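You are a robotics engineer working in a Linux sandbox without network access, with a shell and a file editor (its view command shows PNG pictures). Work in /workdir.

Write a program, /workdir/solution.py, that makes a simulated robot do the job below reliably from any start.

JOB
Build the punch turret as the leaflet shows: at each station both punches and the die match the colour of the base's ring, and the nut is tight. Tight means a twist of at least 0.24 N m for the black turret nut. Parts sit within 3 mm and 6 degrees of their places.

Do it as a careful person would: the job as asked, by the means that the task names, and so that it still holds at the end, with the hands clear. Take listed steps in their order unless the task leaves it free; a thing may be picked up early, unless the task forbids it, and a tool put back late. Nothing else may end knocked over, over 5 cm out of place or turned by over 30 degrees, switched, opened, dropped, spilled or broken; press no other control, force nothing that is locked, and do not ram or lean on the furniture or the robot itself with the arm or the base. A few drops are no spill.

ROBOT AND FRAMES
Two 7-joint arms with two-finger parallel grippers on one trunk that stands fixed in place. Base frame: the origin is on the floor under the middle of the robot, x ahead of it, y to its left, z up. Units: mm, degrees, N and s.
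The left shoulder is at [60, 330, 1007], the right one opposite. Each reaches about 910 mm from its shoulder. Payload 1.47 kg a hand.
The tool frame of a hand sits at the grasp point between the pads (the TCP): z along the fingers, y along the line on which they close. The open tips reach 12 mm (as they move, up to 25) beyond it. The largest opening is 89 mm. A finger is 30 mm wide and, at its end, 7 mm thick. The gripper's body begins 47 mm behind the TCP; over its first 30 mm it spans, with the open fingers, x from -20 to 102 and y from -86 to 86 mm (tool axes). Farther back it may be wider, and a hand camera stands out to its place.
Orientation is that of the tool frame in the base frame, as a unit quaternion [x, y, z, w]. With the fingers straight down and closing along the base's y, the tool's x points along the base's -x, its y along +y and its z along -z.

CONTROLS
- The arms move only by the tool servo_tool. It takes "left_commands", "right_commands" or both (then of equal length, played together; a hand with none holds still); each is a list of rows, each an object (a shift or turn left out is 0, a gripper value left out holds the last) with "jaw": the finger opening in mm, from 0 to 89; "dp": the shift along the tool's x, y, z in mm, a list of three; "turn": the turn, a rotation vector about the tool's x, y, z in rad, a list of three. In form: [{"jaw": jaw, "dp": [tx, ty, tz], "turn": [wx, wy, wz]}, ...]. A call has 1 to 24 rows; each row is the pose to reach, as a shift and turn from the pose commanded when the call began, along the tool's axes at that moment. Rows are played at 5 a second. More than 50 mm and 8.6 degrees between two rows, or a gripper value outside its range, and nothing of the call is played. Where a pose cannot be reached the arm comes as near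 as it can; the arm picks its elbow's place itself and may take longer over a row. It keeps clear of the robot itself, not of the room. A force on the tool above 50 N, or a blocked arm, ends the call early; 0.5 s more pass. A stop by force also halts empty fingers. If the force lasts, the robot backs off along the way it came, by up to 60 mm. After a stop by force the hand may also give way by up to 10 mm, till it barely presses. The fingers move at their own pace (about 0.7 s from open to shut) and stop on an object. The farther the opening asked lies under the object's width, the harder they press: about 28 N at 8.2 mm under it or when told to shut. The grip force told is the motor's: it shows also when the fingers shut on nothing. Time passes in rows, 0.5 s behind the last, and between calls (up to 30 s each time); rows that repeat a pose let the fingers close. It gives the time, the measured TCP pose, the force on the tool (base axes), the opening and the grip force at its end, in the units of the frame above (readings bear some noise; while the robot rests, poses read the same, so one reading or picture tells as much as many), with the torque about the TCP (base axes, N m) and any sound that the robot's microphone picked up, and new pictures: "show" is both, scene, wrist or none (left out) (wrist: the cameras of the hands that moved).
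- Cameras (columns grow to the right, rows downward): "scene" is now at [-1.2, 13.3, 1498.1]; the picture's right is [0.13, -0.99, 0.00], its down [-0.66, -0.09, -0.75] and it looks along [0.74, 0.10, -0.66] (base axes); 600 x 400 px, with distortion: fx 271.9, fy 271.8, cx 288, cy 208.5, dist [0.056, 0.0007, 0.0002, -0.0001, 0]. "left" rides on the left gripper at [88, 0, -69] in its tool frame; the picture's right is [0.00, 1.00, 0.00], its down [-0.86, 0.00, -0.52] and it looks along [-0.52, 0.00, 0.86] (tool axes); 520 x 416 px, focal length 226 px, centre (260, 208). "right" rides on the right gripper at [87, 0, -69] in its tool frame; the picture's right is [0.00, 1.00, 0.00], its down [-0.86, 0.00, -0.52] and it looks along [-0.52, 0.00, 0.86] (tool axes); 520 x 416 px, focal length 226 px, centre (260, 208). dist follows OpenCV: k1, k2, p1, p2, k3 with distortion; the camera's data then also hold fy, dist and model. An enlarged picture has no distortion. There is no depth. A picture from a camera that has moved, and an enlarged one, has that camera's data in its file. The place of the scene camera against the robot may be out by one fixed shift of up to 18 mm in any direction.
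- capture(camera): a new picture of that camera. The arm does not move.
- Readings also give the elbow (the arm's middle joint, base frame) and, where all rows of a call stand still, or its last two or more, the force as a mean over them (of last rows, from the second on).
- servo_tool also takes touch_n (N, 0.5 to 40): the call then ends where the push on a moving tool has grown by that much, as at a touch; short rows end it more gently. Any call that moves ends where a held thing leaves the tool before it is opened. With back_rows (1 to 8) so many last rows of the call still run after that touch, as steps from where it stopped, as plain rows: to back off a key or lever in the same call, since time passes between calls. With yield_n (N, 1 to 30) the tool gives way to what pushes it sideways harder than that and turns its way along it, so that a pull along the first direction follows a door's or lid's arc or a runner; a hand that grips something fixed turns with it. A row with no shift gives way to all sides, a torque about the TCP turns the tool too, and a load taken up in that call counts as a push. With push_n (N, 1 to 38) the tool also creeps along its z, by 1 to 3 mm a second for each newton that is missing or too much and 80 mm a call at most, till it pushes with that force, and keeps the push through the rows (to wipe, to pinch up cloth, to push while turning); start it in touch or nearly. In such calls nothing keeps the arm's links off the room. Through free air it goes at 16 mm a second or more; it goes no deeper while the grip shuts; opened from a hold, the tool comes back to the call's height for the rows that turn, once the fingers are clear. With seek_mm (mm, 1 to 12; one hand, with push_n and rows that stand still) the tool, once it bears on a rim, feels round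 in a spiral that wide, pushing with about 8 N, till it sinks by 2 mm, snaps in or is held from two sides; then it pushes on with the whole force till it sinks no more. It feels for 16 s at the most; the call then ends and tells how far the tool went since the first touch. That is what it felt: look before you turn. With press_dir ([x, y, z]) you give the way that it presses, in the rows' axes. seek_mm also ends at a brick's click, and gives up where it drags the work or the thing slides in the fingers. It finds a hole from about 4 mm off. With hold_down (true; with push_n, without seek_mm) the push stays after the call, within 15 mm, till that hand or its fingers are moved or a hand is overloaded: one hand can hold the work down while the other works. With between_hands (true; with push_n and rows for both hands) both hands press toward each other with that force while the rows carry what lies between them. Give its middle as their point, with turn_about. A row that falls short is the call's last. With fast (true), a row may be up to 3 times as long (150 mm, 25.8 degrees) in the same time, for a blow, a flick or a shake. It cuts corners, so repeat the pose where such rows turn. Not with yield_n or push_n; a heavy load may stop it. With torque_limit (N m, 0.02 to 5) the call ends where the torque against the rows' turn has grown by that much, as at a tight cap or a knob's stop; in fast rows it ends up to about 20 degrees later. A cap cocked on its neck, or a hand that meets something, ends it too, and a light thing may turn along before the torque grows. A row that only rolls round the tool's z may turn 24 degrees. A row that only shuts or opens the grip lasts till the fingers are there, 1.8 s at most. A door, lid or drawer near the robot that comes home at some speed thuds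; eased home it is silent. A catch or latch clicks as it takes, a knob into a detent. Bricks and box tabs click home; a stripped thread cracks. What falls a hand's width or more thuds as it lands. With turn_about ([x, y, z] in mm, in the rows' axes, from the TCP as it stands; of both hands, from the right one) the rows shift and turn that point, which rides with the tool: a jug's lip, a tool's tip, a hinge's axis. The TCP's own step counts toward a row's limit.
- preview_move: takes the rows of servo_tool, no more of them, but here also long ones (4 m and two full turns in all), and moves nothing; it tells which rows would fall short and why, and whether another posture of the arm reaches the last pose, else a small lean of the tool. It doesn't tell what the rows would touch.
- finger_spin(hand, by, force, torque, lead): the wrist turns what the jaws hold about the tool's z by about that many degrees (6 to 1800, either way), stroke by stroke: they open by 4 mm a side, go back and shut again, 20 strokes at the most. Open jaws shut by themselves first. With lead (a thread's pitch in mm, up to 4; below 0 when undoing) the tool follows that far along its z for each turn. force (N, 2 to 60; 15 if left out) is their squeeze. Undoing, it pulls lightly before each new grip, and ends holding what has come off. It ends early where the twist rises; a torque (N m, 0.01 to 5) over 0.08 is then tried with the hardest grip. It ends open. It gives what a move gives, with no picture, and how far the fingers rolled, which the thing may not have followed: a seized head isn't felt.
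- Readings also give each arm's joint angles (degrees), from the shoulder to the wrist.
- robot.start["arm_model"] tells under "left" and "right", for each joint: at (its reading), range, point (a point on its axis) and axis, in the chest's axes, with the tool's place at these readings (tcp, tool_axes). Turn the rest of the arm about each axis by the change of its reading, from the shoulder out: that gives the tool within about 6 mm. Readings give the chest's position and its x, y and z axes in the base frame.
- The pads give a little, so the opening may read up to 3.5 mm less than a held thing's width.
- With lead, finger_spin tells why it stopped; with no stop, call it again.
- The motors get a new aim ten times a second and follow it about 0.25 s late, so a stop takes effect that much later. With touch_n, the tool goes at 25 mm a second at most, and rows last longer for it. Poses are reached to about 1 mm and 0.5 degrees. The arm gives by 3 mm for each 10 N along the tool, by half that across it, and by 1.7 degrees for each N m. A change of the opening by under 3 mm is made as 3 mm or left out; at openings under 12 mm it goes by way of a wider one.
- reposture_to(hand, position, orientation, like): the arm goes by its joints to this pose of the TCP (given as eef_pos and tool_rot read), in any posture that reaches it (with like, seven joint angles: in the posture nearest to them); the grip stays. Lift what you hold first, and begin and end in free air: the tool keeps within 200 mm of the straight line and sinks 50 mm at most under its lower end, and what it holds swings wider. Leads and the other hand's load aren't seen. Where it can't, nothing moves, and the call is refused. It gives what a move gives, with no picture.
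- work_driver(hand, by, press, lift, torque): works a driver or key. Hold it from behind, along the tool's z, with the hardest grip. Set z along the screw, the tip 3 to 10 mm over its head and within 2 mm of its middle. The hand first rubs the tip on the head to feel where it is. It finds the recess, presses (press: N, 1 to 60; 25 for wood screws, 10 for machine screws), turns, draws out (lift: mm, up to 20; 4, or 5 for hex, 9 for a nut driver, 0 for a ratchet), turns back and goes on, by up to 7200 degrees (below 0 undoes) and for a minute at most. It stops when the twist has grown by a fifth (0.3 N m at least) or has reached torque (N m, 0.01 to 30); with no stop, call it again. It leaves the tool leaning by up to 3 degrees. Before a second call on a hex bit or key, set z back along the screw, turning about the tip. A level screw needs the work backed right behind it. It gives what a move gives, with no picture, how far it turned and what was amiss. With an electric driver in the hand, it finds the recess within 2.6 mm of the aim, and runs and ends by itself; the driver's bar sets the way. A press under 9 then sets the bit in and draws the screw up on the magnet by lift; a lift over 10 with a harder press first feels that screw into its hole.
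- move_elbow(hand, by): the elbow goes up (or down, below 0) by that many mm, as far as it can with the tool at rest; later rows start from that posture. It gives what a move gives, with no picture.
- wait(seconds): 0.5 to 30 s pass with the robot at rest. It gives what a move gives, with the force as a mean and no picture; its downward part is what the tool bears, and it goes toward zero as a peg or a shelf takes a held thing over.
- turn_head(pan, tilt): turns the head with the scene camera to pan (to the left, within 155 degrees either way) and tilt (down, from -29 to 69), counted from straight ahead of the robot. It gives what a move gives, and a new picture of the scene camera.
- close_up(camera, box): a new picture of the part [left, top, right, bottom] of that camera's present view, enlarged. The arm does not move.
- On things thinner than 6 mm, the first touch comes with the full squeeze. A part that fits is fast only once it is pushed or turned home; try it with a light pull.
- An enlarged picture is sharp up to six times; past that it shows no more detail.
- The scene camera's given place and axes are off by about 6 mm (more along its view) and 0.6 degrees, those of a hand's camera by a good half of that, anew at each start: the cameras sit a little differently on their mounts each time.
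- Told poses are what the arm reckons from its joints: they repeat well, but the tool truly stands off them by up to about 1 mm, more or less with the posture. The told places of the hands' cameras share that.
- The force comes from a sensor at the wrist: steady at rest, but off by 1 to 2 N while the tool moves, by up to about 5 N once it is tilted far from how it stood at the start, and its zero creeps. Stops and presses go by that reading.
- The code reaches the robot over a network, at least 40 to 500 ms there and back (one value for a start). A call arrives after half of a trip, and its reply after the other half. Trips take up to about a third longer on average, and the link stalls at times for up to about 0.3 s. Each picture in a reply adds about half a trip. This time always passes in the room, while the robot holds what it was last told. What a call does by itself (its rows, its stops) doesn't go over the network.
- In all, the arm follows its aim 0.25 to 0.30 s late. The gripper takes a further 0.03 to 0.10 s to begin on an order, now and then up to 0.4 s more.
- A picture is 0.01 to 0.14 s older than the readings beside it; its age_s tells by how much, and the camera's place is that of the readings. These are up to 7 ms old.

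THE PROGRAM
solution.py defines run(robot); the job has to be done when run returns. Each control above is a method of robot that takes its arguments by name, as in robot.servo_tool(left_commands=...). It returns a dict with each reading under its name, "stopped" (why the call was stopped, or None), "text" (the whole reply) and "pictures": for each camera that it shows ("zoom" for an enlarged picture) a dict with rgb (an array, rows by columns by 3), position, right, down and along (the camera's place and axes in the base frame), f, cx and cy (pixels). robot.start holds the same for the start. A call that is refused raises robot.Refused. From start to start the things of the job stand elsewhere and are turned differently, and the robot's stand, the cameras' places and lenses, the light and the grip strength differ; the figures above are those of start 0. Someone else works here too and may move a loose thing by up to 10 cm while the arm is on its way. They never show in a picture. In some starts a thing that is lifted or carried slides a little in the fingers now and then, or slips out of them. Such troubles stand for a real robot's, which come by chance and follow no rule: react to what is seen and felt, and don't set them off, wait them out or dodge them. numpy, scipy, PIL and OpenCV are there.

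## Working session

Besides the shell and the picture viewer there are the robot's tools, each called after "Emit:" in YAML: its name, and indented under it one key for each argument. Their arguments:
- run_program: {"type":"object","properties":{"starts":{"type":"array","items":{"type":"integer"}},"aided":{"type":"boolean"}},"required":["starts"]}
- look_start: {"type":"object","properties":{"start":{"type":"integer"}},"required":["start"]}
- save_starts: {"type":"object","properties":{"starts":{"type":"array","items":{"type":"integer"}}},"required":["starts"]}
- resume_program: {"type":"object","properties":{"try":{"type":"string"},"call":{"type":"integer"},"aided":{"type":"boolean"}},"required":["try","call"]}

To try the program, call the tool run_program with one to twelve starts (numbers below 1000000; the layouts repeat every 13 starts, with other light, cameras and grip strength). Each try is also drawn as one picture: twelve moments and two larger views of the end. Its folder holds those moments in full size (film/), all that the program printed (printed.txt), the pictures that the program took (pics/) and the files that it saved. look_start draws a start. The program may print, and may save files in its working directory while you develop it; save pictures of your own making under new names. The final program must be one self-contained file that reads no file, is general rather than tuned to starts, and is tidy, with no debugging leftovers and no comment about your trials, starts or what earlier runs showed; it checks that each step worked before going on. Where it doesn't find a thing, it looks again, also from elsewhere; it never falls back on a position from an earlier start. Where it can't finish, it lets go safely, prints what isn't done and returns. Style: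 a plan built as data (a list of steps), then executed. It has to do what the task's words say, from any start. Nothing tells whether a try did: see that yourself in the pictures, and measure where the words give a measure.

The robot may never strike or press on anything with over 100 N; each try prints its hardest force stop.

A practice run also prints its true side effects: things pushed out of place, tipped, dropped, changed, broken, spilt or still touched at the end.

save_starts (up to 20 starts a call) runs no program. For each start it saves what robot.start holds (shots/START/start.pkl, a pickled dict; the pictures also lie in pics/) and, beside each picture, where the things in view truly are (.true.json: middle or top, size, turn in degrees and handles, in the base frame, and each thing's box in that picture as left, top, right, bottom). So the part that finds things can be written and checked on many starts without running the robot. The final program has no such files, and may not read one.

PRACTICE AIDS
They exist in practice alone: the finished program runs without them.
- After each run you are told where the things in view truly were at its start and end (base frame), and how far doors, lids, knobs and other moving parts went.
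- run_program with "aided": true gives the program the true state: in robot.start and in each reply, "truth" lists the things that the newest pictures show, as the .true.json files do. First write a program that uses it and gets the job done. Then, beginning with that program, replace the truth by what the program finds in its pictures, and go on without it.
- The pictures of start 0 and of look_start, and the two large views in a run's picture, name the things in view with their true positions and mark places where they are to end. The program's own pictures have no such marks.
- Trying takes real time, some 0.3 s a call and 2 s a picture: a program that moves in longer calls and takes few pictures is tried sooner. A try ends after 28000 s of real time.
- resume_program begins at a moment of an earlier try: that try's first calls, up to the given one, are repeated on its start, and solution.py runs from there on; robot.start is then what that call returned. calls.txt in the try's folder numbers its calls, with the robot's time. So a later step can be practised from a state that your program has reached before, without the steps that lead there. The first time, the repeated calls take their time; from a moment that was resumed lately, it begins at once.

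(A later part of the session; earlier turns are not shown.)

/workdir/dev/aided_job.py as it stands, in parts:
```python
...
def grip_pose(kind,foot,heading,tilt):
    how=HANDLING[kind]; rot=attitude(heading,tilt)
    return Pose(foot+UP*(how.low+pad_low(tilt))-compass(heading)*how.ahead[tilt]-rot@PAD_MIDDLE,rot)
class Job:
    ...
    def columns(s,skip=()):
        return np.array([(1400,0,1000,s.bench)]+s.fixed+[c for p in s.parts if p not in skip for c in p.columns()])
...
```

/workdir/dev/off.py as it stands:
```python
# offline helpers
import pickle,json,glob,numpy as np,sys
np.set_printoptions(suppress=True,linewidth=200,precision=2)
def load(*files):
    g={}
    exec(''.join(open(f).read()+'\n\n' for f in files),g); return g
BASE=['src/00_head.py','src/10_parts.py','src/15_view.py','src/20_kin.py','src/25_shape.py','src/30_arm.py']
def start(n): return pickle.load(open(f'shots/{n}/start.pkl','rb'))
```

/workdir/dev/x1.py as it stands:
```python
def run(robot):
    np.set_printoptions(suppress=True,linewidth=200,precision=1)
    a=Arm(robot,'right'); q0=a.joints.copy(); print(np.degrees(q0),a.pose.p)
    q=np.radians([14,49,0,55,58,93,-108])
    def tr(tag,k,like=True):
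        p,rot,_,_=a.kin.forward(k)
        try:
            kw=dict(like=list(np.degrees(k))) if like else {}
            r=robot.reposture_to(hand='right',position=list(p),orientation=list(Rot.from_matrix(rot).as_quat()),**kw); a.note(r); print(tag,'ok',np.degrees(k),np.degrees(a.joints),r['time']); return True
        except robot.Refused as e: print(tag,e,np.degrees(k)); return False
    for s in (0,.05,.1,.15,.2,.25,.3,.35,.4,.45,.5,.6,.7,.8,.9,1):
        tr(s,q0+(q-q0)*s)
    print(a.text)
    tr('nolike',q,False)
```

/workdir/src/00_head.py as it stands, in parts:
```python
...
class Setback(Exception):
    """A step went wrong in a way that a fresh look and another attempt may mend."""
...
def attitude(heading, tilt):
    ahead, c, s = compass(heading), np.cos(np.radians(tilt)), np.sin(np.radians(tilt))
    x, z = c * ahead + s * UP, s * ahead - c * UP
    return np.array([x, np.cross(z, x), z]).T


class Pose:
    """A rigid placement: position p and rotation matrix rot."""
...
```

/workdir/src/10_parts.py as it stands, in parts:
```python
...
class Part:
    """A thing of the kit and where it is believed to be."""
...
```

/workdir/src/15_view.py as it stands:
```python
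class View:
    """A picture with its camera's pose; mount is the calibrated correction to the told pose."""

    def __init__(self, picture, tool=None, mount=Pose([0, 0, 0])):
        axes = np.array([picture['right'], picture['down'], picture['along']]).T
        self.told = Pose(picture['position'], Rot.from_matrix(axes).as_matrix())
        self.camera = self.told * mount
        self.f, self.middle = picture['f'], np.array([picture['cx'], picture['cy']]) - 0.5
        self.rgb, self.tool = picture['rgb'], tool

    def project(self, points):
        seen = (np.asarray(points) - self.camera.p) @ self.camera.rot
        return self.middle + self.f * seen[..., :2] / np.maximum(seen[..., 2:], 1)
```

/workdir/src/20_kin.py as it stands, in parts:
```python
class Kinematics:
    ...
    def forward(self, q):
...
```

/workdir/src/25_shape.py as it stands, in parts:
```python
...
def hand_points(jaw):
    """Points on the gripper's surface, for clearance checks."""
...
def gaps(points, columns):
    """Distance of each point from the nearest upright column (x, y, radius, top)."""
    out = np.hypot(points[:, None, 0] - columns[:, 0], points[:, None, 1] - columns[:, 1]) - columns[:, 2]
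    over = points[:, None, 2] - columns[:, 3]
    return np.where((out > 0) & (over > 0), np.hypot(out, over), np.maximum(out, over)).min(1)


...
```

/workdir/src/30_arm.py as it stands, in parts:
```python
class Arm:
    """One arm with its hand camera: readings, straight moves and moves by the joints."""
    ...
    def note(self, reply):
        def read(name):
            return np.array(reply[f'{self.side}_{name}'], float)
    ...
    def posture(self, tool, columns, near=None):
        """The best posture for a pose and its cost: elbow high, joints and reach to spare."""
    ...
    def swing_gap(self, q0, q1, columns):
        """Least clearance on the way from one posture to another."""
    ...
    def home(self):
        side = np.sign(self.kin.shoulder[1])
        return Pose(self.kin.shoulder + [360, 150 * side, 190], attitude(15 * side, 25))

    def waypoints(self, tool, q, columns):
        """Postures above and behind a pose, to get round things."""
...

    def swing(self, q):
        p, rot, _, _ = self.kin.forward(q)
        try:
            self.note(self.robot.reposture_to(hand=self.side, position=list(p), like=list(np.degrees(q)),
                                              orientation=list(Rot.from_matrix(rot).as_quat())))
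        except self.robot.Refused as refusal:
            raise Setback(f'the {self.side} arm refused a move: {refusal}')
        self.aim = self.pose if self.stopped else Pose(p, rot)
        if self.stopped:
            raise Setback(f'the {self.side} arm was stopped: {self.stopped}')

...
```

Emit:
resume_program:
  try: "runs/008_start0"
  call: 34
  aided: true

```text
start 0: the program crashed; ended at 47 s after 0 calls; force stops 0; side effects: tt lower2 is still touched; picture: runs/010_start0/film.png
truly, at the start (base frame, mm): turret base middle [602.0, 111.0, 998.0], turned -90.0 degrees; silver die table middle [546.0, 345.0, 924.0], turned -96.0 degrees; blue punch guide middle [715.0, 328.0, 918.0], turned -96.0 degrees; brass turret spacer middle [845.0, 275.0, 921.0], turned -96.0 degrees; green lower punch middle [596.0, -91.0, 943.0], turned -98.0 degrees; green die middle [522.0, -80.0, 909.0], turned -98.0 degrees; green upper punch middle [680.0, -103.0, 945.0], turned -98.0 degrees; red lower punch middle [578.0, -213.0, 943.0], turned -98.0 degrees; red die middle [504.0, -202.0, 909.0], turned -98.0 degrees; red upper punch middle [662.0, -225.0, 945.0], turned -98.0 degrees; green lower punch middle [587.0, -152.0, 943.0], turned -98.0 degrees; green die middle [513.0, -141.0, 909.0], turned -98.0 degrees; green upper punch middle [671.0, -164.0, 945.0], turned -98.0 degrees; red lower punch middle [569.0, -275.0, 943.0], turned -98.0 degrees; red die middle [495.0, -264.0, 909.0], turned -98.0 degrees; red upper punch middle [654.0, -287.0, 945.0], turned -98.0 degrees
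truly, at the end (base frame, mm): turret base middle [562.0, 110.0, 998.0], turned -93.0 degrees; silver die table middle [546.0, 345.0, 924.0], turned -96.0 degrees; blue punch guide middle [715.0, 328.0, 918.0], turned -96.0 degrees; brass turret spacer middle [845.0, 275.0, 921.0], turned -96.0 degrees; green lower punch middle [596.0, -91.0, 943.0], turned -98.0 degrees; green die middle [522.0, -80.0, 909.0], turned -98.0 degrees; green upper punch middle [680.0, -103.0, 945.0], turned -98.0 degrees; red lower punch middle [578.0, -213.0, 943.0], turned -98.0 degrees; red die middle [504.0, -202.0, 909.0], turned -98.0 degrees; red upper punch middle [662.0, -225.0, 945.0], turned -98.0 degrees; green lower punch middle [569.0, -158.0, 1038.0], turned -98.0 degrees; green die middle [513.0, -141.0, 909.0], turned -98.0 degrees; green upper punch middle [671.0, -164.0, 945.0], turned -98.0 degrees; red lower punch middle [569.0, -275.0, 943.0], turned -98.0 degrees; red die middle [495.0, -264.0, 909.0], turned -98.0 degrees; red upper punch middle [654.0, -287.0, 945.0], turned -98.0 degrees
Traceback (most recent call last):
  File "solution.py", line 418, in run
    a=Arm(robot,'right'); q0=a.joints.copy(); print(np.degrees(q0),a.pose.p)
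  File "solution.py", line 278, in __init__
    picture = robot.start['pictures'][side]
              ~~~~~~~~~~~~~~~~~~~~~~~^^^^^^
KeyError: 'right'
```

```bash
cd /workdir && sed -i "s|    a=Arm(robot,'right'); q0|    robot.start['pictures']={s:robot.capture(camera=s)['pictures'][s] for s in ('left','right')}\n    a=Arm(robot,'right'); q0|" dev/x1.py && cat src/00_head.py src/10_parts.py src/15_view.py src/20_kin.py src/25_shape.py src/30_arm.py dev/x1.py > solution.py
```

```text
(no output)
```

Emit:
resume_program:
  try: "runs/008_start0"
  call: 34
  aided: true

```text
start 0: the program ran to its end; ended at 65 s after 19 calls; force stops 0; side effects: tt lower2 is still touched; picture: runs/011_start0/film.png
truly, at the start (base frame, mm): turret base middle [602.0, 111.0, 998.0], turned -90.0 degrees; silver die table middle [546.0, 345.0, 924.0], turned -96.0 degrees; blue punch guide middle [715.0, 328.0, 918.0], turned -96.0 degrees; brass turret spacer middle [845.0, 275.0, 921.0], turned -96.0 degrees; green lower punch middle [596.0, -91.0, 943.0], turned -98.0 degrees; green die middle [522.0, -80.0, 909.0], turned -98.0 degrees; green upper punch middle [680.0, -103.0, 945.0], turned -98.0 degrees; red lower punch middle [578.0, -213.0, 943.0], turned -98.0 degrees; red die middle [504.0, -202.0, 909.0], turned -98.0 degrees; red upper punch middle [662.0, -225.0, 945.0], turned -98.0 degrees; green lower punch middle [587.0, -152.0, 943.0], turned -98.0 degrees; green die middle [513.0, -141.0, 909.0], turned -98.0 degrees; green upper punch middle [671.0, -164.0, 945.0], turned -98.0 degrees; red lower punch middle [569.0, -275.0, 943.0], turned -98.0 degrees; red die middle [495.0, -264.0, 909.0], turned -98.0 degrees; red upper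 punch middle [654.0, -287.0, 945.0], turned -98.0 degrees
truly, at the end (base frame, mm): turret base middle [562.0, 110.0, 998.0], turned -93.0 degrees; silver die table middle [546.0, 345.0, 924.0], turned -96.0 degrees; blue punch guide middle [715.0, 328.0, 918.0], turned -96.0 degrees; brass turret spacer middle [845.0, 275.0, 921.0], turned -96.0 degrees; green lower punch middle [596.0, -91.0, 943.0], turned -98.0 degrees; green die middle [522.0, -80.0, 909.0], turned -98.0 degrees; green upper punch middle [680.0, -103.0, 945.0], turned -98.0 degrees; red lower punch middle [578.0, -213.0, 943.0], turned -98.0 degrees; red die middle [504.0, -202.0, 909.0], turned -98.0 degrees; red upper punch middle [662.0, -225.0, 945.0], turned -98.0 degrees; green lower punch middle [618.0, 43.0, 991.0], turned 17.0 degrees; green die middle [513.0, -141.0, 909.0], turned -98.0 degrees; green upper punch middle [671.0, -164.0, 945.0], turned -98.0 degrees; red lower punch middle [569.0, -275.0, 943.0], turned -98.0 degrees; red die middle [495.0, -264.0, 909.0], turned -98.0 degrees; red upper punch middle [654.0, -287.0, 945.0], turned -98.0 degrees
.8 -158.4 1054.8]
0 ok [-33.8  -8.   73.  129.8  95.7 -28.3 -67.3] [-31.1  -6.9  70.7 129.9  94.8 -29.4 -67. ] 48.0
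0.05 ok [-31.4  -5.2  69.3 126.1  93.8 -22.2 -69.3] [-30.5  -4.6  68.7 125.7  94.4 -22.8 -69.9] 49.1
0.1 ok [-29.   -2.3  65.7 122.3  91.9 -16.2 -71.4] [-30.7  -2.9  67.2 123.1  89.8 -15.9 -68.9] 50.1
0.15 ok [-26.6   0.5  62.1 118.6  90.  -10.1 -73.4] [-30.8   0.3  66.2 119.1  88.2  -9.9 -71.5] 51.1
0.2 ok [-24.2   3.4  58.4 114.8  88.2  -4.  -75.4] [-23.3   3.3  57.4 115.   87.1  -4.  -74.4] 52.1
0.25 ok [-21.8   6.2  54.8 111.1  86.3   2.  -77.5] [-23.6   6.5  56.7 111.3  83.6   1.6 -74.9] 53.1
0.3 ok [-19.5   9.1  51.1 107.4  84.4   8.1 -79.5] [-20.2   9.4  52.1 107.4  84.1   7.8 -79.5] 54.0
0.35 ok [-17.1  11.9  47.5 103.6  82.5  14.2 -81.5] [-16.4  11.7  46.5 103.7  82.5  14.6 -81.6] 55.2
0.4 ok [-14.7  14.8  43.8  99.9  80.6  20.2 -83.6] [-16.7  15.2  46.2  99.9  80.1  19.8 -83.6] 56.2
0.45 ok [-12.3  17.6  40.2  96.1  78.7  26.3 -85.6] [-12.1  17.7  39.9  96.   78.8  26.4 -85.4] 57.1
0.5 ok [ -9.9  20.5  36.5  92.4  76.9  32.4 -87.6] [ -9.4  20.3  35.9  92.4  77.   32.5 -87.5] 58.1
0.6 ok [ -5.1  26.2  29.2  84.9  73.1  44.5 -91.7] [ -5.4  26.1  29.7  85.   72.6  44.3 -91.3] 59.2
0.7 ok [ -0.3  31.9  21.9  77.4  69.3  56.6 -95.8] [ -0.9  32.   22.7  77.4  68.8  56.6 -95.5] 60.3
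0.8 ok [  4.4  37.6  14.6  70.   65.5  68.7 -99.9] [  3.6  37.9  16.1  69.8  64.4  68.3 -99.6] 61.5
0.9 ok [   9.2   43.3    7.3   62.5   61.8   80.9 -103.9] [   9.7   43.1    6.4   62.7   62.4   81.1 -104.2] 62.6
1 ok [  14.   49.    0.   55.   58.   93. -108.] [  13.    48.5    2.1   56.    56.5   92.  -107.8] 63.7
time: 63.7
left_eef_pos: [419.7, 480.1, 1197.2]
left_tool_rot: [0.968, 0.125, 0.216, -0.029]
left_contact_force: [-0.4, 0.1, 0.1]
left_ft_torque: [0.0, -0.04, -0.02]
left_gripper_width: 44.7
left_grasp_force: 0.1
left_joint angles: [-23.0, -33.3, -1.3, 118.2, 3.3, 70.3, -10.0]
left_elbow: [-48.0, 284.9, 1281.1]
right_eef_pos: [624.6, 29.5, 1007.4]
right_tool_rot: [0.462, 0.733, 0.265, -0.423]
right_contact_force: [0.0, 0.2, -2.4]
right_ft_torque: [0.04, 0.03, 0.01]
right_gripper_width: 18.9
right_grasp_force: 27.5
right_joint angles: [13.0, 48.5, 2.1, 56.0, 56.5, 92.0, -107.8]
right_elbow: [307.0, -271.1, 1161.9]
chest position: [-0.1, -0.0, 1007.0]
chest axes: [[1.0, 0.0, 0.0], [0.0, 1.0, 0.0], [0.0, 0.0, 1.0]]
head pan, tilt: [7.5, 41.6]
nolike ok [  14.   49.    0.   55.   58.   93. -108.] [  13.    48.4    2.1   56.    56.6   91.9 -107.8] 64.6
```

```bash
cd /workdir && cat > dev/x1.py <<'EOF'
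def run(robot):
    np.set_printoptions(suppress=True,linewidth=200,precision=1)
    robot.start['pictures']={s:robot.capture(camera=s)['pictures'][s] for s in ('left','right')}
    a=Arm(robot,'right'); q0=a.joints.copy()
    q=np.radians([14,49,0,55,58,93,-108])
    def tr(k):
        p,rot,_,_=a.kin.forward(k)
        try:
            r=robot.reposture_to(hand='right',position=list(p),orientation=list(Rot.from_matrix(rot).as_quat()),like=list(np.degrees(k))); a.note(r); return True
        except robot.Refused as e: return False
    S=[round(x,2) for x in np.linspace(1,0,21)]
    at=0
    for i in range(10):
        for s in S:
            if s>at and tr(q0+(q-q0)*s): print('from',at,'to',s,a.pose.p,np.degrees(a.joints)); at=s; break
        if at==1: break
    for i in range(10):
        for s in S[::-1]:
            if s<at and tr(q0+(q-q0)*s): print('back from',at,'to',s,a.pose.p,np.degrees(a.joints)); at=s; break
        if at==0: break
EOF
cat src/00_head.py src/10_parts.py src/15_view.py src/20_kin.py src/25_shape.py src/30_arm.py dev/x1.py > solution.py
```

```text
(no output)
```

Emit:
resume_program:
  try: "runs/008_start0"
  call: 34
  aided: true

```text
start 0: the program ran to its end; ended at 58 s after 26 calls; force stops 0; side effects: tt lower2 is still touched; picture: runs/012_start0/film.png
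truly, at the start (base frame, mm): turret base middle [602.0, 111.0, 998.0], turned -90.0 degrees; silver die table middle [546.0, 345.0, 924.0], turned -96.0 degrees; blue punch guide middle [715.0, 328.0, 918.0], turned -96.0 degrees; brass turret spacer middle [845.0, 275.0, 921.0], turned -96.0 degrees; green lower punch middle [596.0, -91.0, 943.0], turned -98.0 degrees; green die middle [522.0, -80.0, 909.0], turned -98.0 degrees; green upper punch middle [680.0, -103.0, 945.0], turned -98.0 degrees; red lower punch middle [578.0, -213.0, 943.0], turned -98.0 degrees; red die middle [504.0, -202.0, 909.0], turned -98.0 degrees; red upper punch middle [662.0, -225.0, 945.0], turned -98.0 degrees; green lower punch middle [587.0, -152.0, 943.0], turned -98.0 degrees; green die middle [513.0, -141.0, 909.0], turned -98.0 degrees; green upper punch middle [671.0, -164.0, 945.0], turned -98.0 degrees; red lower punch middle [569.0, -275.0, 943.0], turned -98.0 degrees; red die middle [495.0, -264.0, 909.0], turned -98.0 degrees; red upper punch middle [654.0, -287.0, 945.0], turned -98.0 degrees
truly, at the end (base frame, mm): turret base middle [562.0, 110.0, 998.0], turned -93.0 degrees; silver die table middle [546.0, 345.0, 924.0], turned -96.0 degrees; blue punch guide middle [715.0, 328.0, 918.0], turned -96.0 degrees; brass turret spacer middle [845.0, 275.0, 921.0], turned -96.0 degrees; green lower punch middle [596.0, -91.0, 943.0], turned -98.0 degrees; green die middle [522.0, -80.0, 909.0], turned -98.0 degrees; green upper punch middle [680.0, -103.0, 945.0], turned -98.0 degrees; red lower punch middle [578.0, -213.0, 943.0], turned -98.0 degrees; red die middle [504.0, -202.0, 909.0], turned -98.0 degrees; red upper punch middle [662.0, -225.0, 945.0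], turned -98.0 degrees; green lower punch middle [568.0, -158.0, 1038.0], turned -98.0 degrees; green die middle [513.0, -141.0, 909.0], turned -98.0 degrees; green upper punch middle [671.0, -164.0, 945.0], turned -98.0 degrees; red lower punch middle [569.0, -275.0, 943.0], turned -98.0 degrees; red die middle [495.0, -264.0, 909.0], turned -98.0 degrees; red upper punch middle [654.0, -287.0, 945.0], turned -98.0 degrees
from 0 to 0.2 [ 627.6  -64.2 1104.5] [-22.5   3.2  56.7 114.8  88.6  -4.1 -75.7]
from 0.2 to 1.0 [ 624.9   29.7 1007.4] [  13.    48.6    2.2   55.9   56.5   92.  -108. ]
back from 1.0 to 0.2 [ 627.   -64.3 1103.4] [-21.    3.   54.9 114.8  89.5  -3.4 -76.5]
back from 0.2 to 0.0 [ 553.7 -158.  1054.7] [-30.5  -6.7  70.4 129.9  94.7 -29.8 -66.8]
```

```bash
cd /workdir && python3 - <<'EOF'
s=open('src/30_arm.py').read()
s=s.replace("""    def swing(self, q):
        p, rot, _, _ = self.kin.forward(q)
""","""    def swing(self, q, splits=4):
        \"\"\"One move by the joints; if it is refused, the same way is gone in halves.\"\"\"
        p, rot, _, _ = self.kin.forward(q)
""")
s=s.replace("""            raise Setback(f'the {self.side} arm refused a move: {refusal}')
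""","""            if not splits:
                raise Setback(f'the {self.side} arm refused a move: {refusal}')
            self.swing((self.joints + q) / 2, splits - 1)
            return self.swing(q, splits - 1)
""")
open('src/30_arm.py','w').write(s)
EOF
cat src/00_head.py src/10_parts.py src/15_view.py src/20_kin.py src/25_shape.py src/30_arm.py dev/aided_job.py > solution.py
```

```text
(no output)
```

Emit:
run_program:
  starts: [0]
  aided: true

```text
start 0: the program crashed; ended at 223 s after 192 calls; force stops 0; side effects: none; picture: runs/013_start0/film.png
truly, at the start (base frame, mm): turret base middle [602.0, 111.0, 998.0], turned -90.0 degrees; silver die table middle [546.0, 345.0, 924.0], turned -96.0 degrees; blue punch guide middle [715.0, 328.0, 918.0], turned -96.0 degrees; brass turret spacer middle [845.0, 275.0, 921.0], turned -96.0 degrees; green lower punch middle [596.0, -91.0, 943.0], turned -98.0 degrees; green die middle [522.0, -80.0, 909.0], turned -98.0 degrees; green upper punch middle [680.0, -103.0, 945.0], turned -98.0 degrees; red lower punch middle [578.0, -213.0, 943.0], turned -98.0 degrees; red die middle [504.0, -202.0, 909.0], turned -98.0 degrees; red upper punch middle [662.0, -225.0, 945.0], turned -98.0 degrees; green lower punch middle [587.0, -152.0, 943.0], turned -98.0 degrees; green die middle [513.0, -141.0, 909.0], turned -98.0 degrees; green upper punch middle [671.0, -164.0, 945.0], turned -98.0 degrees; red lower punch middle [569.0, -275.0, 943.0], turned -98.0 degrees; red die middle [495.0, -264.0, 909.0], turned -98.0 degrees; red upper punch middle [654.0, -287.0, 945.0], turned -98.0 degrees
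truly, at the end (base frame, mm): turret base middle [561.0, 109.0, 998.0], turned -93.0 degrees; silver die table middle [561.0, 109.0, 993.0], turned -3.0 degrees; blue punch guide middle [715.0, 328.0, 918.0], turned -96.0 degrees; brass turret spacer middle [845.0, 275.0, 921.0], turned -96.0 degrees; green lower punch middle [530.0, 145.0, 949.0], turned -148.0 degrees; green die middle [522.0, -80.0, 909.0], turned -98.0 degrees; green upper punch middle [680.0, -103.0, 945.0], turned -98.0 degrees; red lower punch middle [596.0, 140.0, 949.0], turned -164.0 degrees; red die middle [504.0, -202.0, 909.0], turned -98.0 degrees; red upper punch middle [662.0, -225.0, 945.0], turned -98.0 degrees; green lower punch middle [593.0, 75.0, 949.0], turned 17.0 degrees; green die middle [513.0, -141.0, 909.0], turned -98.0 degrees; green upper punch middle [671.0, -164.0, 945.0], turned -98.0 degrees; red lower punch middle [526.0, 78.0, 949.0], turned -137.0 degrees; red die middle [495.0, -264.0, 909.0], turned -98.0 degrees; red upper punch middle [654.0, -287.0, 945.0], turned -98.0 degrees
he force on the tool changed  []
   open [601.2 153.3 965.9] [  -7   39    7   77   48   96 -124] F [-0.4 -0.9  0.5] T [ 0.13 -0.06 -0.01] w 27.3  []
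   truth ([596.0, 140.0, 949.0], [904.0, 994.0], 0, -164.0) [595.9 140.4 890. ]
die table left None tilt 45 pick [  0.3 -90.   64.2] [ -17.   15.   -5.  107.   43.   81. -128.] place [ 1.1  3.  17.7] [ 35.  -8.  -7. 131. -56.  27.  75.]
   at [546.3 352.2 953.8] [ -18   15   -3  107   43   81 -127] F [-0.5 -0.1  0.9] T [ 0.08 -0.06  0.04] w 52.5  []
   grip [546.2 352.9 955.2] [ -18   15   -3  107   42   81 -127] F [-1.1  1.5  3.4] T [ 0.07  0.04 -0.15] w 35.7  []
   lifted [ 546.1  352.4 1023.7] [ -19   11   -3  101   41   89 -121] F [-0.4 -0.6 -8.8] T [ 0.15 -0.03  0.02] w 35.7  []
   staged [ 509.   106.7 1190.8] [ 40 -20  -4 117 -36  52  54] F [ 0.1 -0.3 -8.8] T [0.04 0.09 0.02] w 35.7  []
   hover [ 553.4  108.6 1164.3] [ 38 -14  -6 116 -38  45  54] F [-0.3 -0.4 -8.4] T [0.02 0.07 0.03] w 35.7  []
   down 79.2 of 75 [ 553.   108.5 1024.4] [ 32  -8  -4 131 -55  27  75] F [ 0.8 -0.1 -5.2] T [-0.04 -0.01  0.04] w 35.7 stopped in row 13 (left hand): the force on the tool changed []
   open [ 554.   108.6 1023.5] [ 32  -8  -4 131 -55  27  75] F [-0.7 -0.2  0.4] T [ 0.01 -0.04  0.  ] w 44.3  []
   truth ([561.0, 109.0, 993.0], [969.0, 1018.0], 0, -3.0) [561. 109. 890.]
green die right 3 tilt 60 pick [  3.8 -10.    9.8] [ 54.  15.  -1. 141.  79. -52. -28.] place [  2.5 110.   12.5] [  14.   37.    6.   73.   58.   79. -108.]
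Traceback (most recent call last):
  File "solution.py", line 523, in run
    for k in((3,1,2,0) if kind!='upper punch' else (0,3,1,2)): j.fit(kind,'left' if k==0 and kind!='upper punch' else 'right',k)
                                                               ~~~~~^^^^^^^^^^^^^^^^^^^^^^^^^^^^^^^^^^^^^^^^^^^^^^^^^^^^^^^^^^^^
  File "solution.py", line 487, in fit
    a.travel(g.shifted(UP*55-compass(P[1])*35),s.columns(),near=P[3]); mid=part.pose(UP*part.height*.7); rad=85 if kind in('die table','guide') else 45
    ~~~~~~~~^^^^^^^^^^^^^^^^^^^^^^^^^^^^^^^^^^^^^^^^^^^^^^^^^^^^^^^^^
  File "solution.py", line 393, in travel
    raise Setback(f'no clear way for the {self.side} arm to {goal.p.round()}')
<run_path>.Setback: no clear way for the right arm to [ 465. -133.  986.]
```

```bash
cd /workdir && cut -c1-190 runs/013_start0/printed.txt | sed -n 9,62p
```

```text
{'name': 'turret base', 'centre': [561.0, 109.0, 998.0], 'size': [152.0, 152.0, 216.0], 'yaw': -93.0, 'tilt': 0, 'foot_top_z': [890.0, 1106.0]} [560. 111. 890.]
green lower punch right 3 tilt 60 pick [ 1.  0. 19.] [ 33.  11.   6. 140.  58. -41. -30.] place [  3.1 115.   13.4] [  22.   45.   -6.   69.   63.   86. -115.]
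   at [ 572.9 -151.8  959.5] [-19  23  63 136  61 -56 -45] F [ 0.   0.2 -0.4] T [-0.02 -0.05 -0.02] w 35.7  []
   grip [ 572.8 -151.9  959.3] [-19  23  63 136  61 -56 -45] F [-0.1  0.1 -0.2] T [-0.02 -0.06 -0.02] w 18.9  []
   lifted [ 573.1 -152.4 1004.7] [-23  13  67 134  71 -46 -52] F [ 0.1  0.  -1.9] T [-0.01  0.01  0.  ] w 18.9  []
   staged [ 628.3   27.1 1010.9] [  11   48    5   56   55   91 -107] F [ 0.1  0.  -2. ] T [0.01 0.03 0.01] w 18.9  []
   hover [598.4  61.3 982.8] [  15   44    6   68   56   83 -111] F [ 0.1 -0.1 -2.1] T [0.04 0.04 0.01] w 18.9  []
   down 14.4 of 5 [599.1  61.3 965.7] [  14   45    6   69   56   82 -113] F [ 0.1  0.  -0.3] T [0.04 0.03 0.  ] w 18.9 stopped in row 7 (right hand): the force on the tool changed []
   down 14.4 of 5 [599.1  61.3 965.7] [  14   45    6   69   56   82 -113] F [0.3 0.2 0.1] T [ 0.03  0.02 -0.01] w 18.9 stopped in row 3 (right hand): the force on the tool changed []
   down 14.3 of 5 [599.1  61.2 965.6] [  14   45    6   69   56   82 -113] F [0.3 0.2 0.3] T [0.02 0.01 0.01] w 18.9 stopped in row 3 (right hand): the force on the tool changed []
   down 14.3 of 5 [599.1  61.2 965.6] [  14   45    7   69   56   82 -113] F [0.6 0.4 0.3] T [0.04 0.04 0.04] w 18.9 stopped in row 3 (right hand): the force on the tool changed []
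   open [599.1  61.2 965.5] [  14   45    7   69   56   82 -113] F [ 0.2  0.1 -0.2] T [0.   0.02 0.03] w 27.3  []
   truth ([593.0, 75.0, 949.0], [904.0, 994.0], 0, 17.0) [592.4  74.1 890. ]
green lower punch right 1 tilt 60 pick [ 0.2 20.  29. ] [ 29.   9.   0. 144.  14. -33.  -7.] place [  2.7 -30.   13.2] [ 62.  42.   4.  73. -63.  82. 115.]
   at [583.1 -96.  960. ] [ 23   9   6 144  15 -34  -9] F [-0.1  0.4 -0.1] T [-0.03 -0.03 -0.04] w 35.3  []
   grip [582.9 -95.2 960. ] [ 24   9   6 144  16 -34  -9] F [ 0.  -0.1  0.2] T [-0.01 -0.02 -0.02] w 18.9  []
   lifted [ 582.4  -95.2 1005.1] [ 25   2   6 142  22 -26 -15] F [ 0.1  0.2 -2.1] T [-0.01 -0.03 -0.02] w 18.9  []
   staged [ 487.5  185.4 1011. ] [ 64  45   8  61 -64  92 109] F [-0.1  0.2 -1.5] T [ 0.01  0.03 -0.02] w 18.9  []
   hover [517.6 151.4 982.6] [ 58  41   9  72 -66  85 114] F [ 0.2  0.3 -1.8] T [-0.03  0.02 -0.05] w 18.9  []
   down 14.0 of 5 [517.8 151.5 966. ] [ 59  42   9  73 -66  84 115] F [ 0.2  0.3 -0.1] T [-0.01 -0.01 -0.03] w 18.9 stopped in row 7 (right hand): the force on the tool changed []
   down 14.0 of 5 [517.8 151.6 966. ] [ 59  42   9  73 -66  84 115] F [0.6 0.3 0.1] T [-0.03 -0.05 -0.04] w 18.9 stopped in row 3 (right hand): the force on the tool changed []
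   down 14.0 of 5 [517.8 151.5 966. ] [ 59  42   9  73 -66  84 115] F [0.6 0.3 0.5] T [-0.03 -0.02 -0.04] w 18.9 stopped in row 3 (right hand): the force on the tool changed []
   down 14.0 of 5 [517.8 151.6 966. ] [ 59  42   9  73 -66  84 115] F [0.6 0.1 0.6] T [ 0.   -0.02 -0.02] w 18.9 stopped in row 3 (right hand): the force on the tool changed []
   open [517.8 151.6 966.1] [ 59  42   9  73 -66  84 115] F [0.3 0.3 0.1] T [-0.02  0.03 -0.05] w 27.3  []
   truth ([530.0, 145.0, 949.0], [904.0, 994.0], 0, -148.0) [529.6 143.9 890. ]
red lower punch right 2 tilt 60 pick [ 0.4 80.  24.6] [ -23.   14.    5.  115.   61.   76. -128.] place [ 0.8 40.  17.4] [ 42.  14.   0. 137.   4. -31.  -2.]
   at [ 566.9 -288.9  959.9] [ -29   14   11  115   60   76 -127] F [ 0.2 -0.1 -0.2] T [0.03 0.   0.03] w 35.3  []
   grip [ 566.9 -288.8  959.7] [ -29   14   11  115   60   76 -127] F [ 0.5  0.  -0.2] T [ 0.03 -0.01  0.  ] w 18.9  []
   lifted [ 566.6 -288.7 1004.8] [ -29   10   11  113   59   79 -122] F [ 0.1  0.  -2.1] T [0.03 0.   0.01] w 18.9  []
   staged [ 482.1   38.2 1009.4] [ 22  -1  20 146   3 -25  -2] F [ 0.3  0.5 -1.8] T [-0.03  0.03 -0.02] w 18.9  []
   hover [515.9  68.3 982.5] [ 25  11  20 137  12 -28 -12] F [ 0.3  0.4 -1.6] T [-0.05  0.05 -0.01] w 18.9  []
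   down 14.3 of 5 [516.1  68.7 966. ] [ 25  14  20 137  12 -31 -12] F [-0.4 -0.1 -0.1] T [-0.01  0.03  0.01] w 18.9 stopped in row 7 (right hand): the force on the tool changed []
   down 14.2 of 5 [516.   68.7 965.9] [ 25  14  20 137  12 -31 -12] F [-0.3 -0.1  0.4] T [-0.02  0.03 -0.01] w 18.9 stopped in row 3 (right hand): the force on the tool changed []
   down 14.2 of 5 [516.   68.8 965.9] [ 25  14  20 137  12 -31 -12] F [ 0.  -0.2  0.6] T [0.   0.02 0.02] w 18.9 stopped in row 3 (right hand): the force on the tool changed []
   down 14.1 of 5 [515.9  68.7 965.8] [ 25  14  20 137  12 -31 -12] F [-0.1 -0.1  0.6] T [-0.01  0.02 -0.01] w 18.9 stopped in row 3 (right hand): the force on the tool changed []
   open [515.9  68.7 965.8] [ 25  14  20 137  12 -31 -12] F [ 0.4  0.2 -0.1] T [-0.02  0.02  0.  ] w 27.3  []
   truth ([526.0, 78.0, 949.0], [904.0, 994.0], 0, -137.0) [526.1  77.6 890. ]
red lower punch left 0 tilt 60 pick [  0.7 -50.   33.2] [ 38.  33.   8. 106. -10. -19.   2.] place [   2.8 -115.    11.8] [  -6.   39.    5.   77.   48.   96. -125.]
   at [ 568.8 -202.6  959.5] [ 37  33  10 106  -6 -19  -1] F [-0.5 -0.4  0.5] T [0.08 0.   0.08] w 34.9  []
   grip [ 568.8 -202.7  959.6] [ 37  33  10 106  -6 -19  -1] F [-0.9 -0.6  0.8] T [ 0.08 -0.03  0.1 ] w 18.9  []
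   lifted [ 569.1 -201.9 1005.2] [ 35  28  12 106  -7 -13  -1] F [-0.6 -0.8 -1.3] T [0.11 0.01 0.11] w 18.9  []
   staged [ 635.   183.2 1010. ] [  -9   47    6   57   48  106 -117] F [-0.4 -0.6 -1.2] T [ 0.12 -0.05  0.  ] w 18.9  []
   hover [601.4 153.2 982.4] [  -6   38    6   76   48   98 -123] F [-0.4 -0.8 -1.2] T [ 0.13 -0.07  0.  ] w 18.9  []
   down 14.4 of 5 [601.2 153.3 966. ] [  -6   39    6   77   48   96 -124] F [ 0.4 -0.4  0.5] T [ 0.13 -0.07 -0.02] w 18.9 stopped in row 7 (left hand): the force on the tool changed  []
   down 14.4 of 5 [601.2 153.3 966. ] [  -7   39    6   77   48   96 -124] F [ 0.1 -0.7  0.7] T [ 0.12 -0.06 -0.01] w 18.9 stopped in row 3 (left hand): the force on the tool changed  []
   down 14.4 of 5 [601.3 153.3 966. ] [  -7   39    6   77   48   96 -124] F [-0.1 -0.7  0.8] T [ 0.08 -0.05  0.  ] w 18.9 stopped in row 3 (left hand): the force on the tool changed  []
   down 14.4 of 5 [601.3 153.3 966. ] [  -7   39    7   77   48   96 -124] F [-0.1 -1.   0.9] T [ 0.1  -0.06 -0.01] w 18.9 stopped in row 3 (left hand): the force on the tool changed  []
   open [601.2 153.3 965.9] [  -7   39    7   77   48   96 -124] F [-0.4 -0.9  0.5] T [ 0.13 -0.06 -0.01] w 27.3  []
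   truth ([596.0, 140.0, 949.0], [904.0, 994.0], 0, -164.0) [595.9 140.4 890. ]
die table left None tilt 45 pick [  0.3 -90.   64.2] [ -17.   15.   -5.  107.   43.   81. -128.] place [ 1.1  3.  17.7] [ 35.  -8.  -7. 131. -56.  27.  75.]
   at [546.3 352.2 953.8] [ -18   15   -3  107   43   81 -127] F [-0.5 -0.1  0.9] T [ 0.08 -0.06  0.04] w 52.5  []
   grip [546.2 352.9 955.2] [ -18   15   -3  107   42   81 -127] F [-1.1  1.5  3.4] T [ 0.07  0.04 -0.15] w 35.7  []
   lifted [ 546.1  352.4 1023.7] [ -19   11   -3  101   41   89 -121] F [-0.4 -0.6 -8.8] T [ 0.15 -0.03  0.02] w 35.7  []
   staged [ 509.   106.7 1190.8] [ 40 -20  -4 117 -36  52  54] F [ 0.1 -0.3 -8.8] T [0.04 0.09 0.02] w 35.7  []
```

View /workdir/runs/013_start0/film.png

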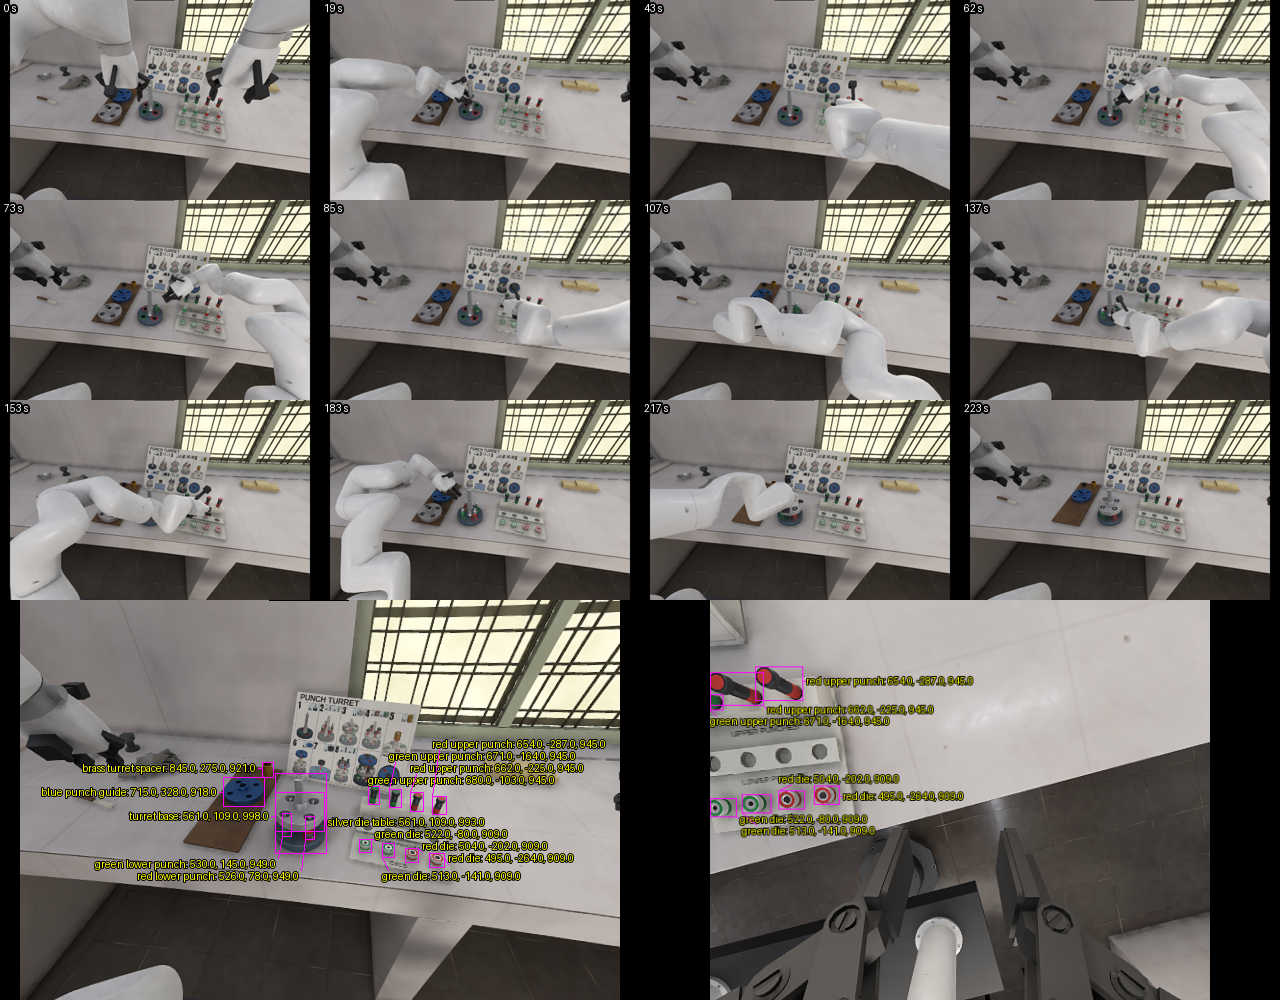

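```bash
cd /workdir && cat > dev/t2.py <<'EOF'
import sys; sys.path.insert(0,'dev')
from off import *
globals().update(load(*BASE,'dev/aided_job.py'))
class R: pass
r=R(); r.start=start(0)
a=Arm(r,'right')
L=pickle.load(open('runs/013_start0/log.pkl','rb'))
e=L[-1]
parts=[Part(k,c,Pose(p,R_)) for k,c,p,R_,f in e['parts']]
cols=np.array([(1400,0,1000,890)]+[(*p.pose.p[:2],30,940) for p in parts if p.kind=='upper punch']+[c for p in parts for c in p.columns()])
qh,_=a.posture(a.home(),cols); a.joints=qh; a.pose=a.home(); a.width=45
goal=Pose([465,-133,986],attitude(-10,60)); q,c=a.posture(goal,cols,near=np.radians([54,15,-1,141,79,-52,-28])); print(np.degrees(q),c)
for w in a.waypoints(goal,q,cols):
    way=[qh]+w+[q]
    print([np.degrees(x).round() for x in w],[a.swing_gap(x,y,cols) for x,y in zip(way,way[1:])])
    for x,y in zip(way,way[1:]):
        print(np.array([a.kin.forward(x+(y-x)*t)[0] for t in np.linspace(0,1,7)]).round().tolist())
for h in range(-90,121,10):
    g=grip_pose('die',np.array([513,-141,898.]),h,60); q,c=a.posture(g,cols); c2=np.array([c for c in cols[1:] if np.hypot(c[0]-513,c[1]+141)>5])
    print(h,None if q is None else np.degrees(q).round(),round(c,1),gaps(g(hand_points(45)),c2).min().round(1),gaps(g(hand_points(37)),c2).min().round(1),(g(hand_points(45))[:,2].min()-890).round(1))
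EOF
python3 dev/t2.py
```

```text
[105.71   7.08 -48.04 139.69  95.1  -49.13 -42.5 ] 2.846232383171317
[] [-inf]
[[420.0, -480.0, 1197.0], [527.0, -377.0, 1186.0], [589.0, -276.0, 1164.0], [613.0, -193.0, 1117.0], [596.0, -139.0, 1052.0], [543.0, -120.0, 1000.0], [465.0, -133.0, 986.0]]
[array([139., -16., -74., 138.,  93., -70., -53.])] [-inf, np.float64(51.822948502384286)]
[[420.0, -480.0, 1197.0], [523.0, -378.0, 1229.0], [582.0, -290.0, 1246.0], [610.0, -220.0, 1217.0], [599.0, -167.0, 1147.0], [540.0, -138.0, 1073.0], [447.0, -142.0, 1036.0]]
[[447.0, -142.0, 1036.0], [450.0, -139.0, 1040.0], [452.0, -137.0, 1039.0], [455.0, -134.0, 1034.0], [458.0, -132.0, 1023.0], [462.0, -132.0, 1007.0], [465.0, -133.0, 986.0]]
[array([106., -17., -39., 134., 102., -72., -65.])] [-inf, np.float64(51.822948502384286)]
[[420.0, -480.0, 1197.0], [523.0, -367.0, 1242.0], [572.0, -274.0, 1282.0], [589.0, -214.0, 1280.0], [575.0, -174.0, 1229.0], [518.0, -151.0, 1154.0], [420.0, -155.0, 1096.0]]
[[420.0, -155.0, 1096.0], [428.0, -145.0, 1079.0], [436.0, -138.0, 1061.0], [444.0, -133.0, 1043.0], [451.0, -131.0, 1024.0], [458.0, -131.0, 1005.0], [465.0, -133.0, 986.0]]
[array([ 83., -23., -12., 130., 112., -75., -78.])] [-inf, np.float64(51.82294850238423)]
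[[420.0, -480.0, 1197.0], [522.0, -356.0, 1260.0], [557.0, -260.0, 1323.0], [559.0, -209.0, 1344.0], [536.0, -184.0, 1307.0], [478.0, -171.0, 1229.0], [375.0, -177.0, 1156.0]]
[[375.0, -177.0, 1156.0], [397.0, -159.0, 1123.0], [415.0, -146.0, 1091.0], [430.0, -137.0, 1059.0], [443.0, -132.0, 1031.0], [455.0, -130.0, 1006.0], [465.0, -133.0, 986.0]]
-90 [ 54.  39. -15.  82. -34. 102. 135.] 5.3 -7.9 -7.9 17.3
-80 [ 44.  32.   2.  92. -46.  99. 138.] 1.9 -6.7 -6.7 17.3
-70 [ 48.  25.  -2. 103. -50.  90. 135.] 0.4 7.3 7.3 17.3
-60 [ 56.  19.  -9. 113. -54.  80. 132.] 0.4 5.6 6.8 17.3
-50 [ 46.  13.   2. 121. -63.  75. 132.] 0.3 5.9 6.8 17.3
-40 [ 78.   8. -33. 130. -68.  63. 130.] 0.6 6.5 6.8 17.3
-30 [ 59.  28.  -5. 118. 106. -61. -40.] 0.9 6.6 10.2 17.3
-20 [ 73.  22. -19. 130.  97. -51. -35.] 0.7 8.4 12.5 17.3
-10 [ 54.  15.  -1. 141.  79. -52. -28.] 0.4 9.8 13.7 17.3
0 [ 48.   9.   1. 151.  60. -48. -20.] 0.3 9.1 13.0 17.3
10 [ 29.   4.  11. 159.  37. -46. -12.] 0.3 7.1 10.9 17.3
20 [ 26.   2.   1. 163.   8. -45.  -2.] 0.3 6.2 7.4 17.3
30 [ 23.   3. -11. 162. -23. -45.   7.] 0.3 6.6 6.8 17.3
40 [ -4.   6.   5. 156. -48. -47.  15.] 0.3 5.4 6.8 17.3
50 [-16.  12.  10. 147. -70. -48.  22.] 0.5 6.6 6.9 17.3
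60 [ 24.  21. -34. 135. -81. -64.  32.] 0.7 9.0 9.0 17.3
70 [ -18.   25.    9.  124. -101.  -56.   38.] 0.7 3.9 3.9 17.3
80 [ -41.    5.   41.  134.   73.   59. -130.] 0.7 3.9 3.9 17.3
90 [  12.   10.  -15.  126.   68.   72. -132.] 0.5 3.9 3.9 17.3
100 [  -7.   16.    5.  117.   59.   77. -132.] 0.4 7.7 7.7 17.3
110 [   1.   22.   -4.  108.   54.   87. -135.] 0.3 7.3 7.3 17.3
120 [  -6.   28.    5.   98.   46.   93. -135.] 0.8 -5.9 -5.9 17.3
```

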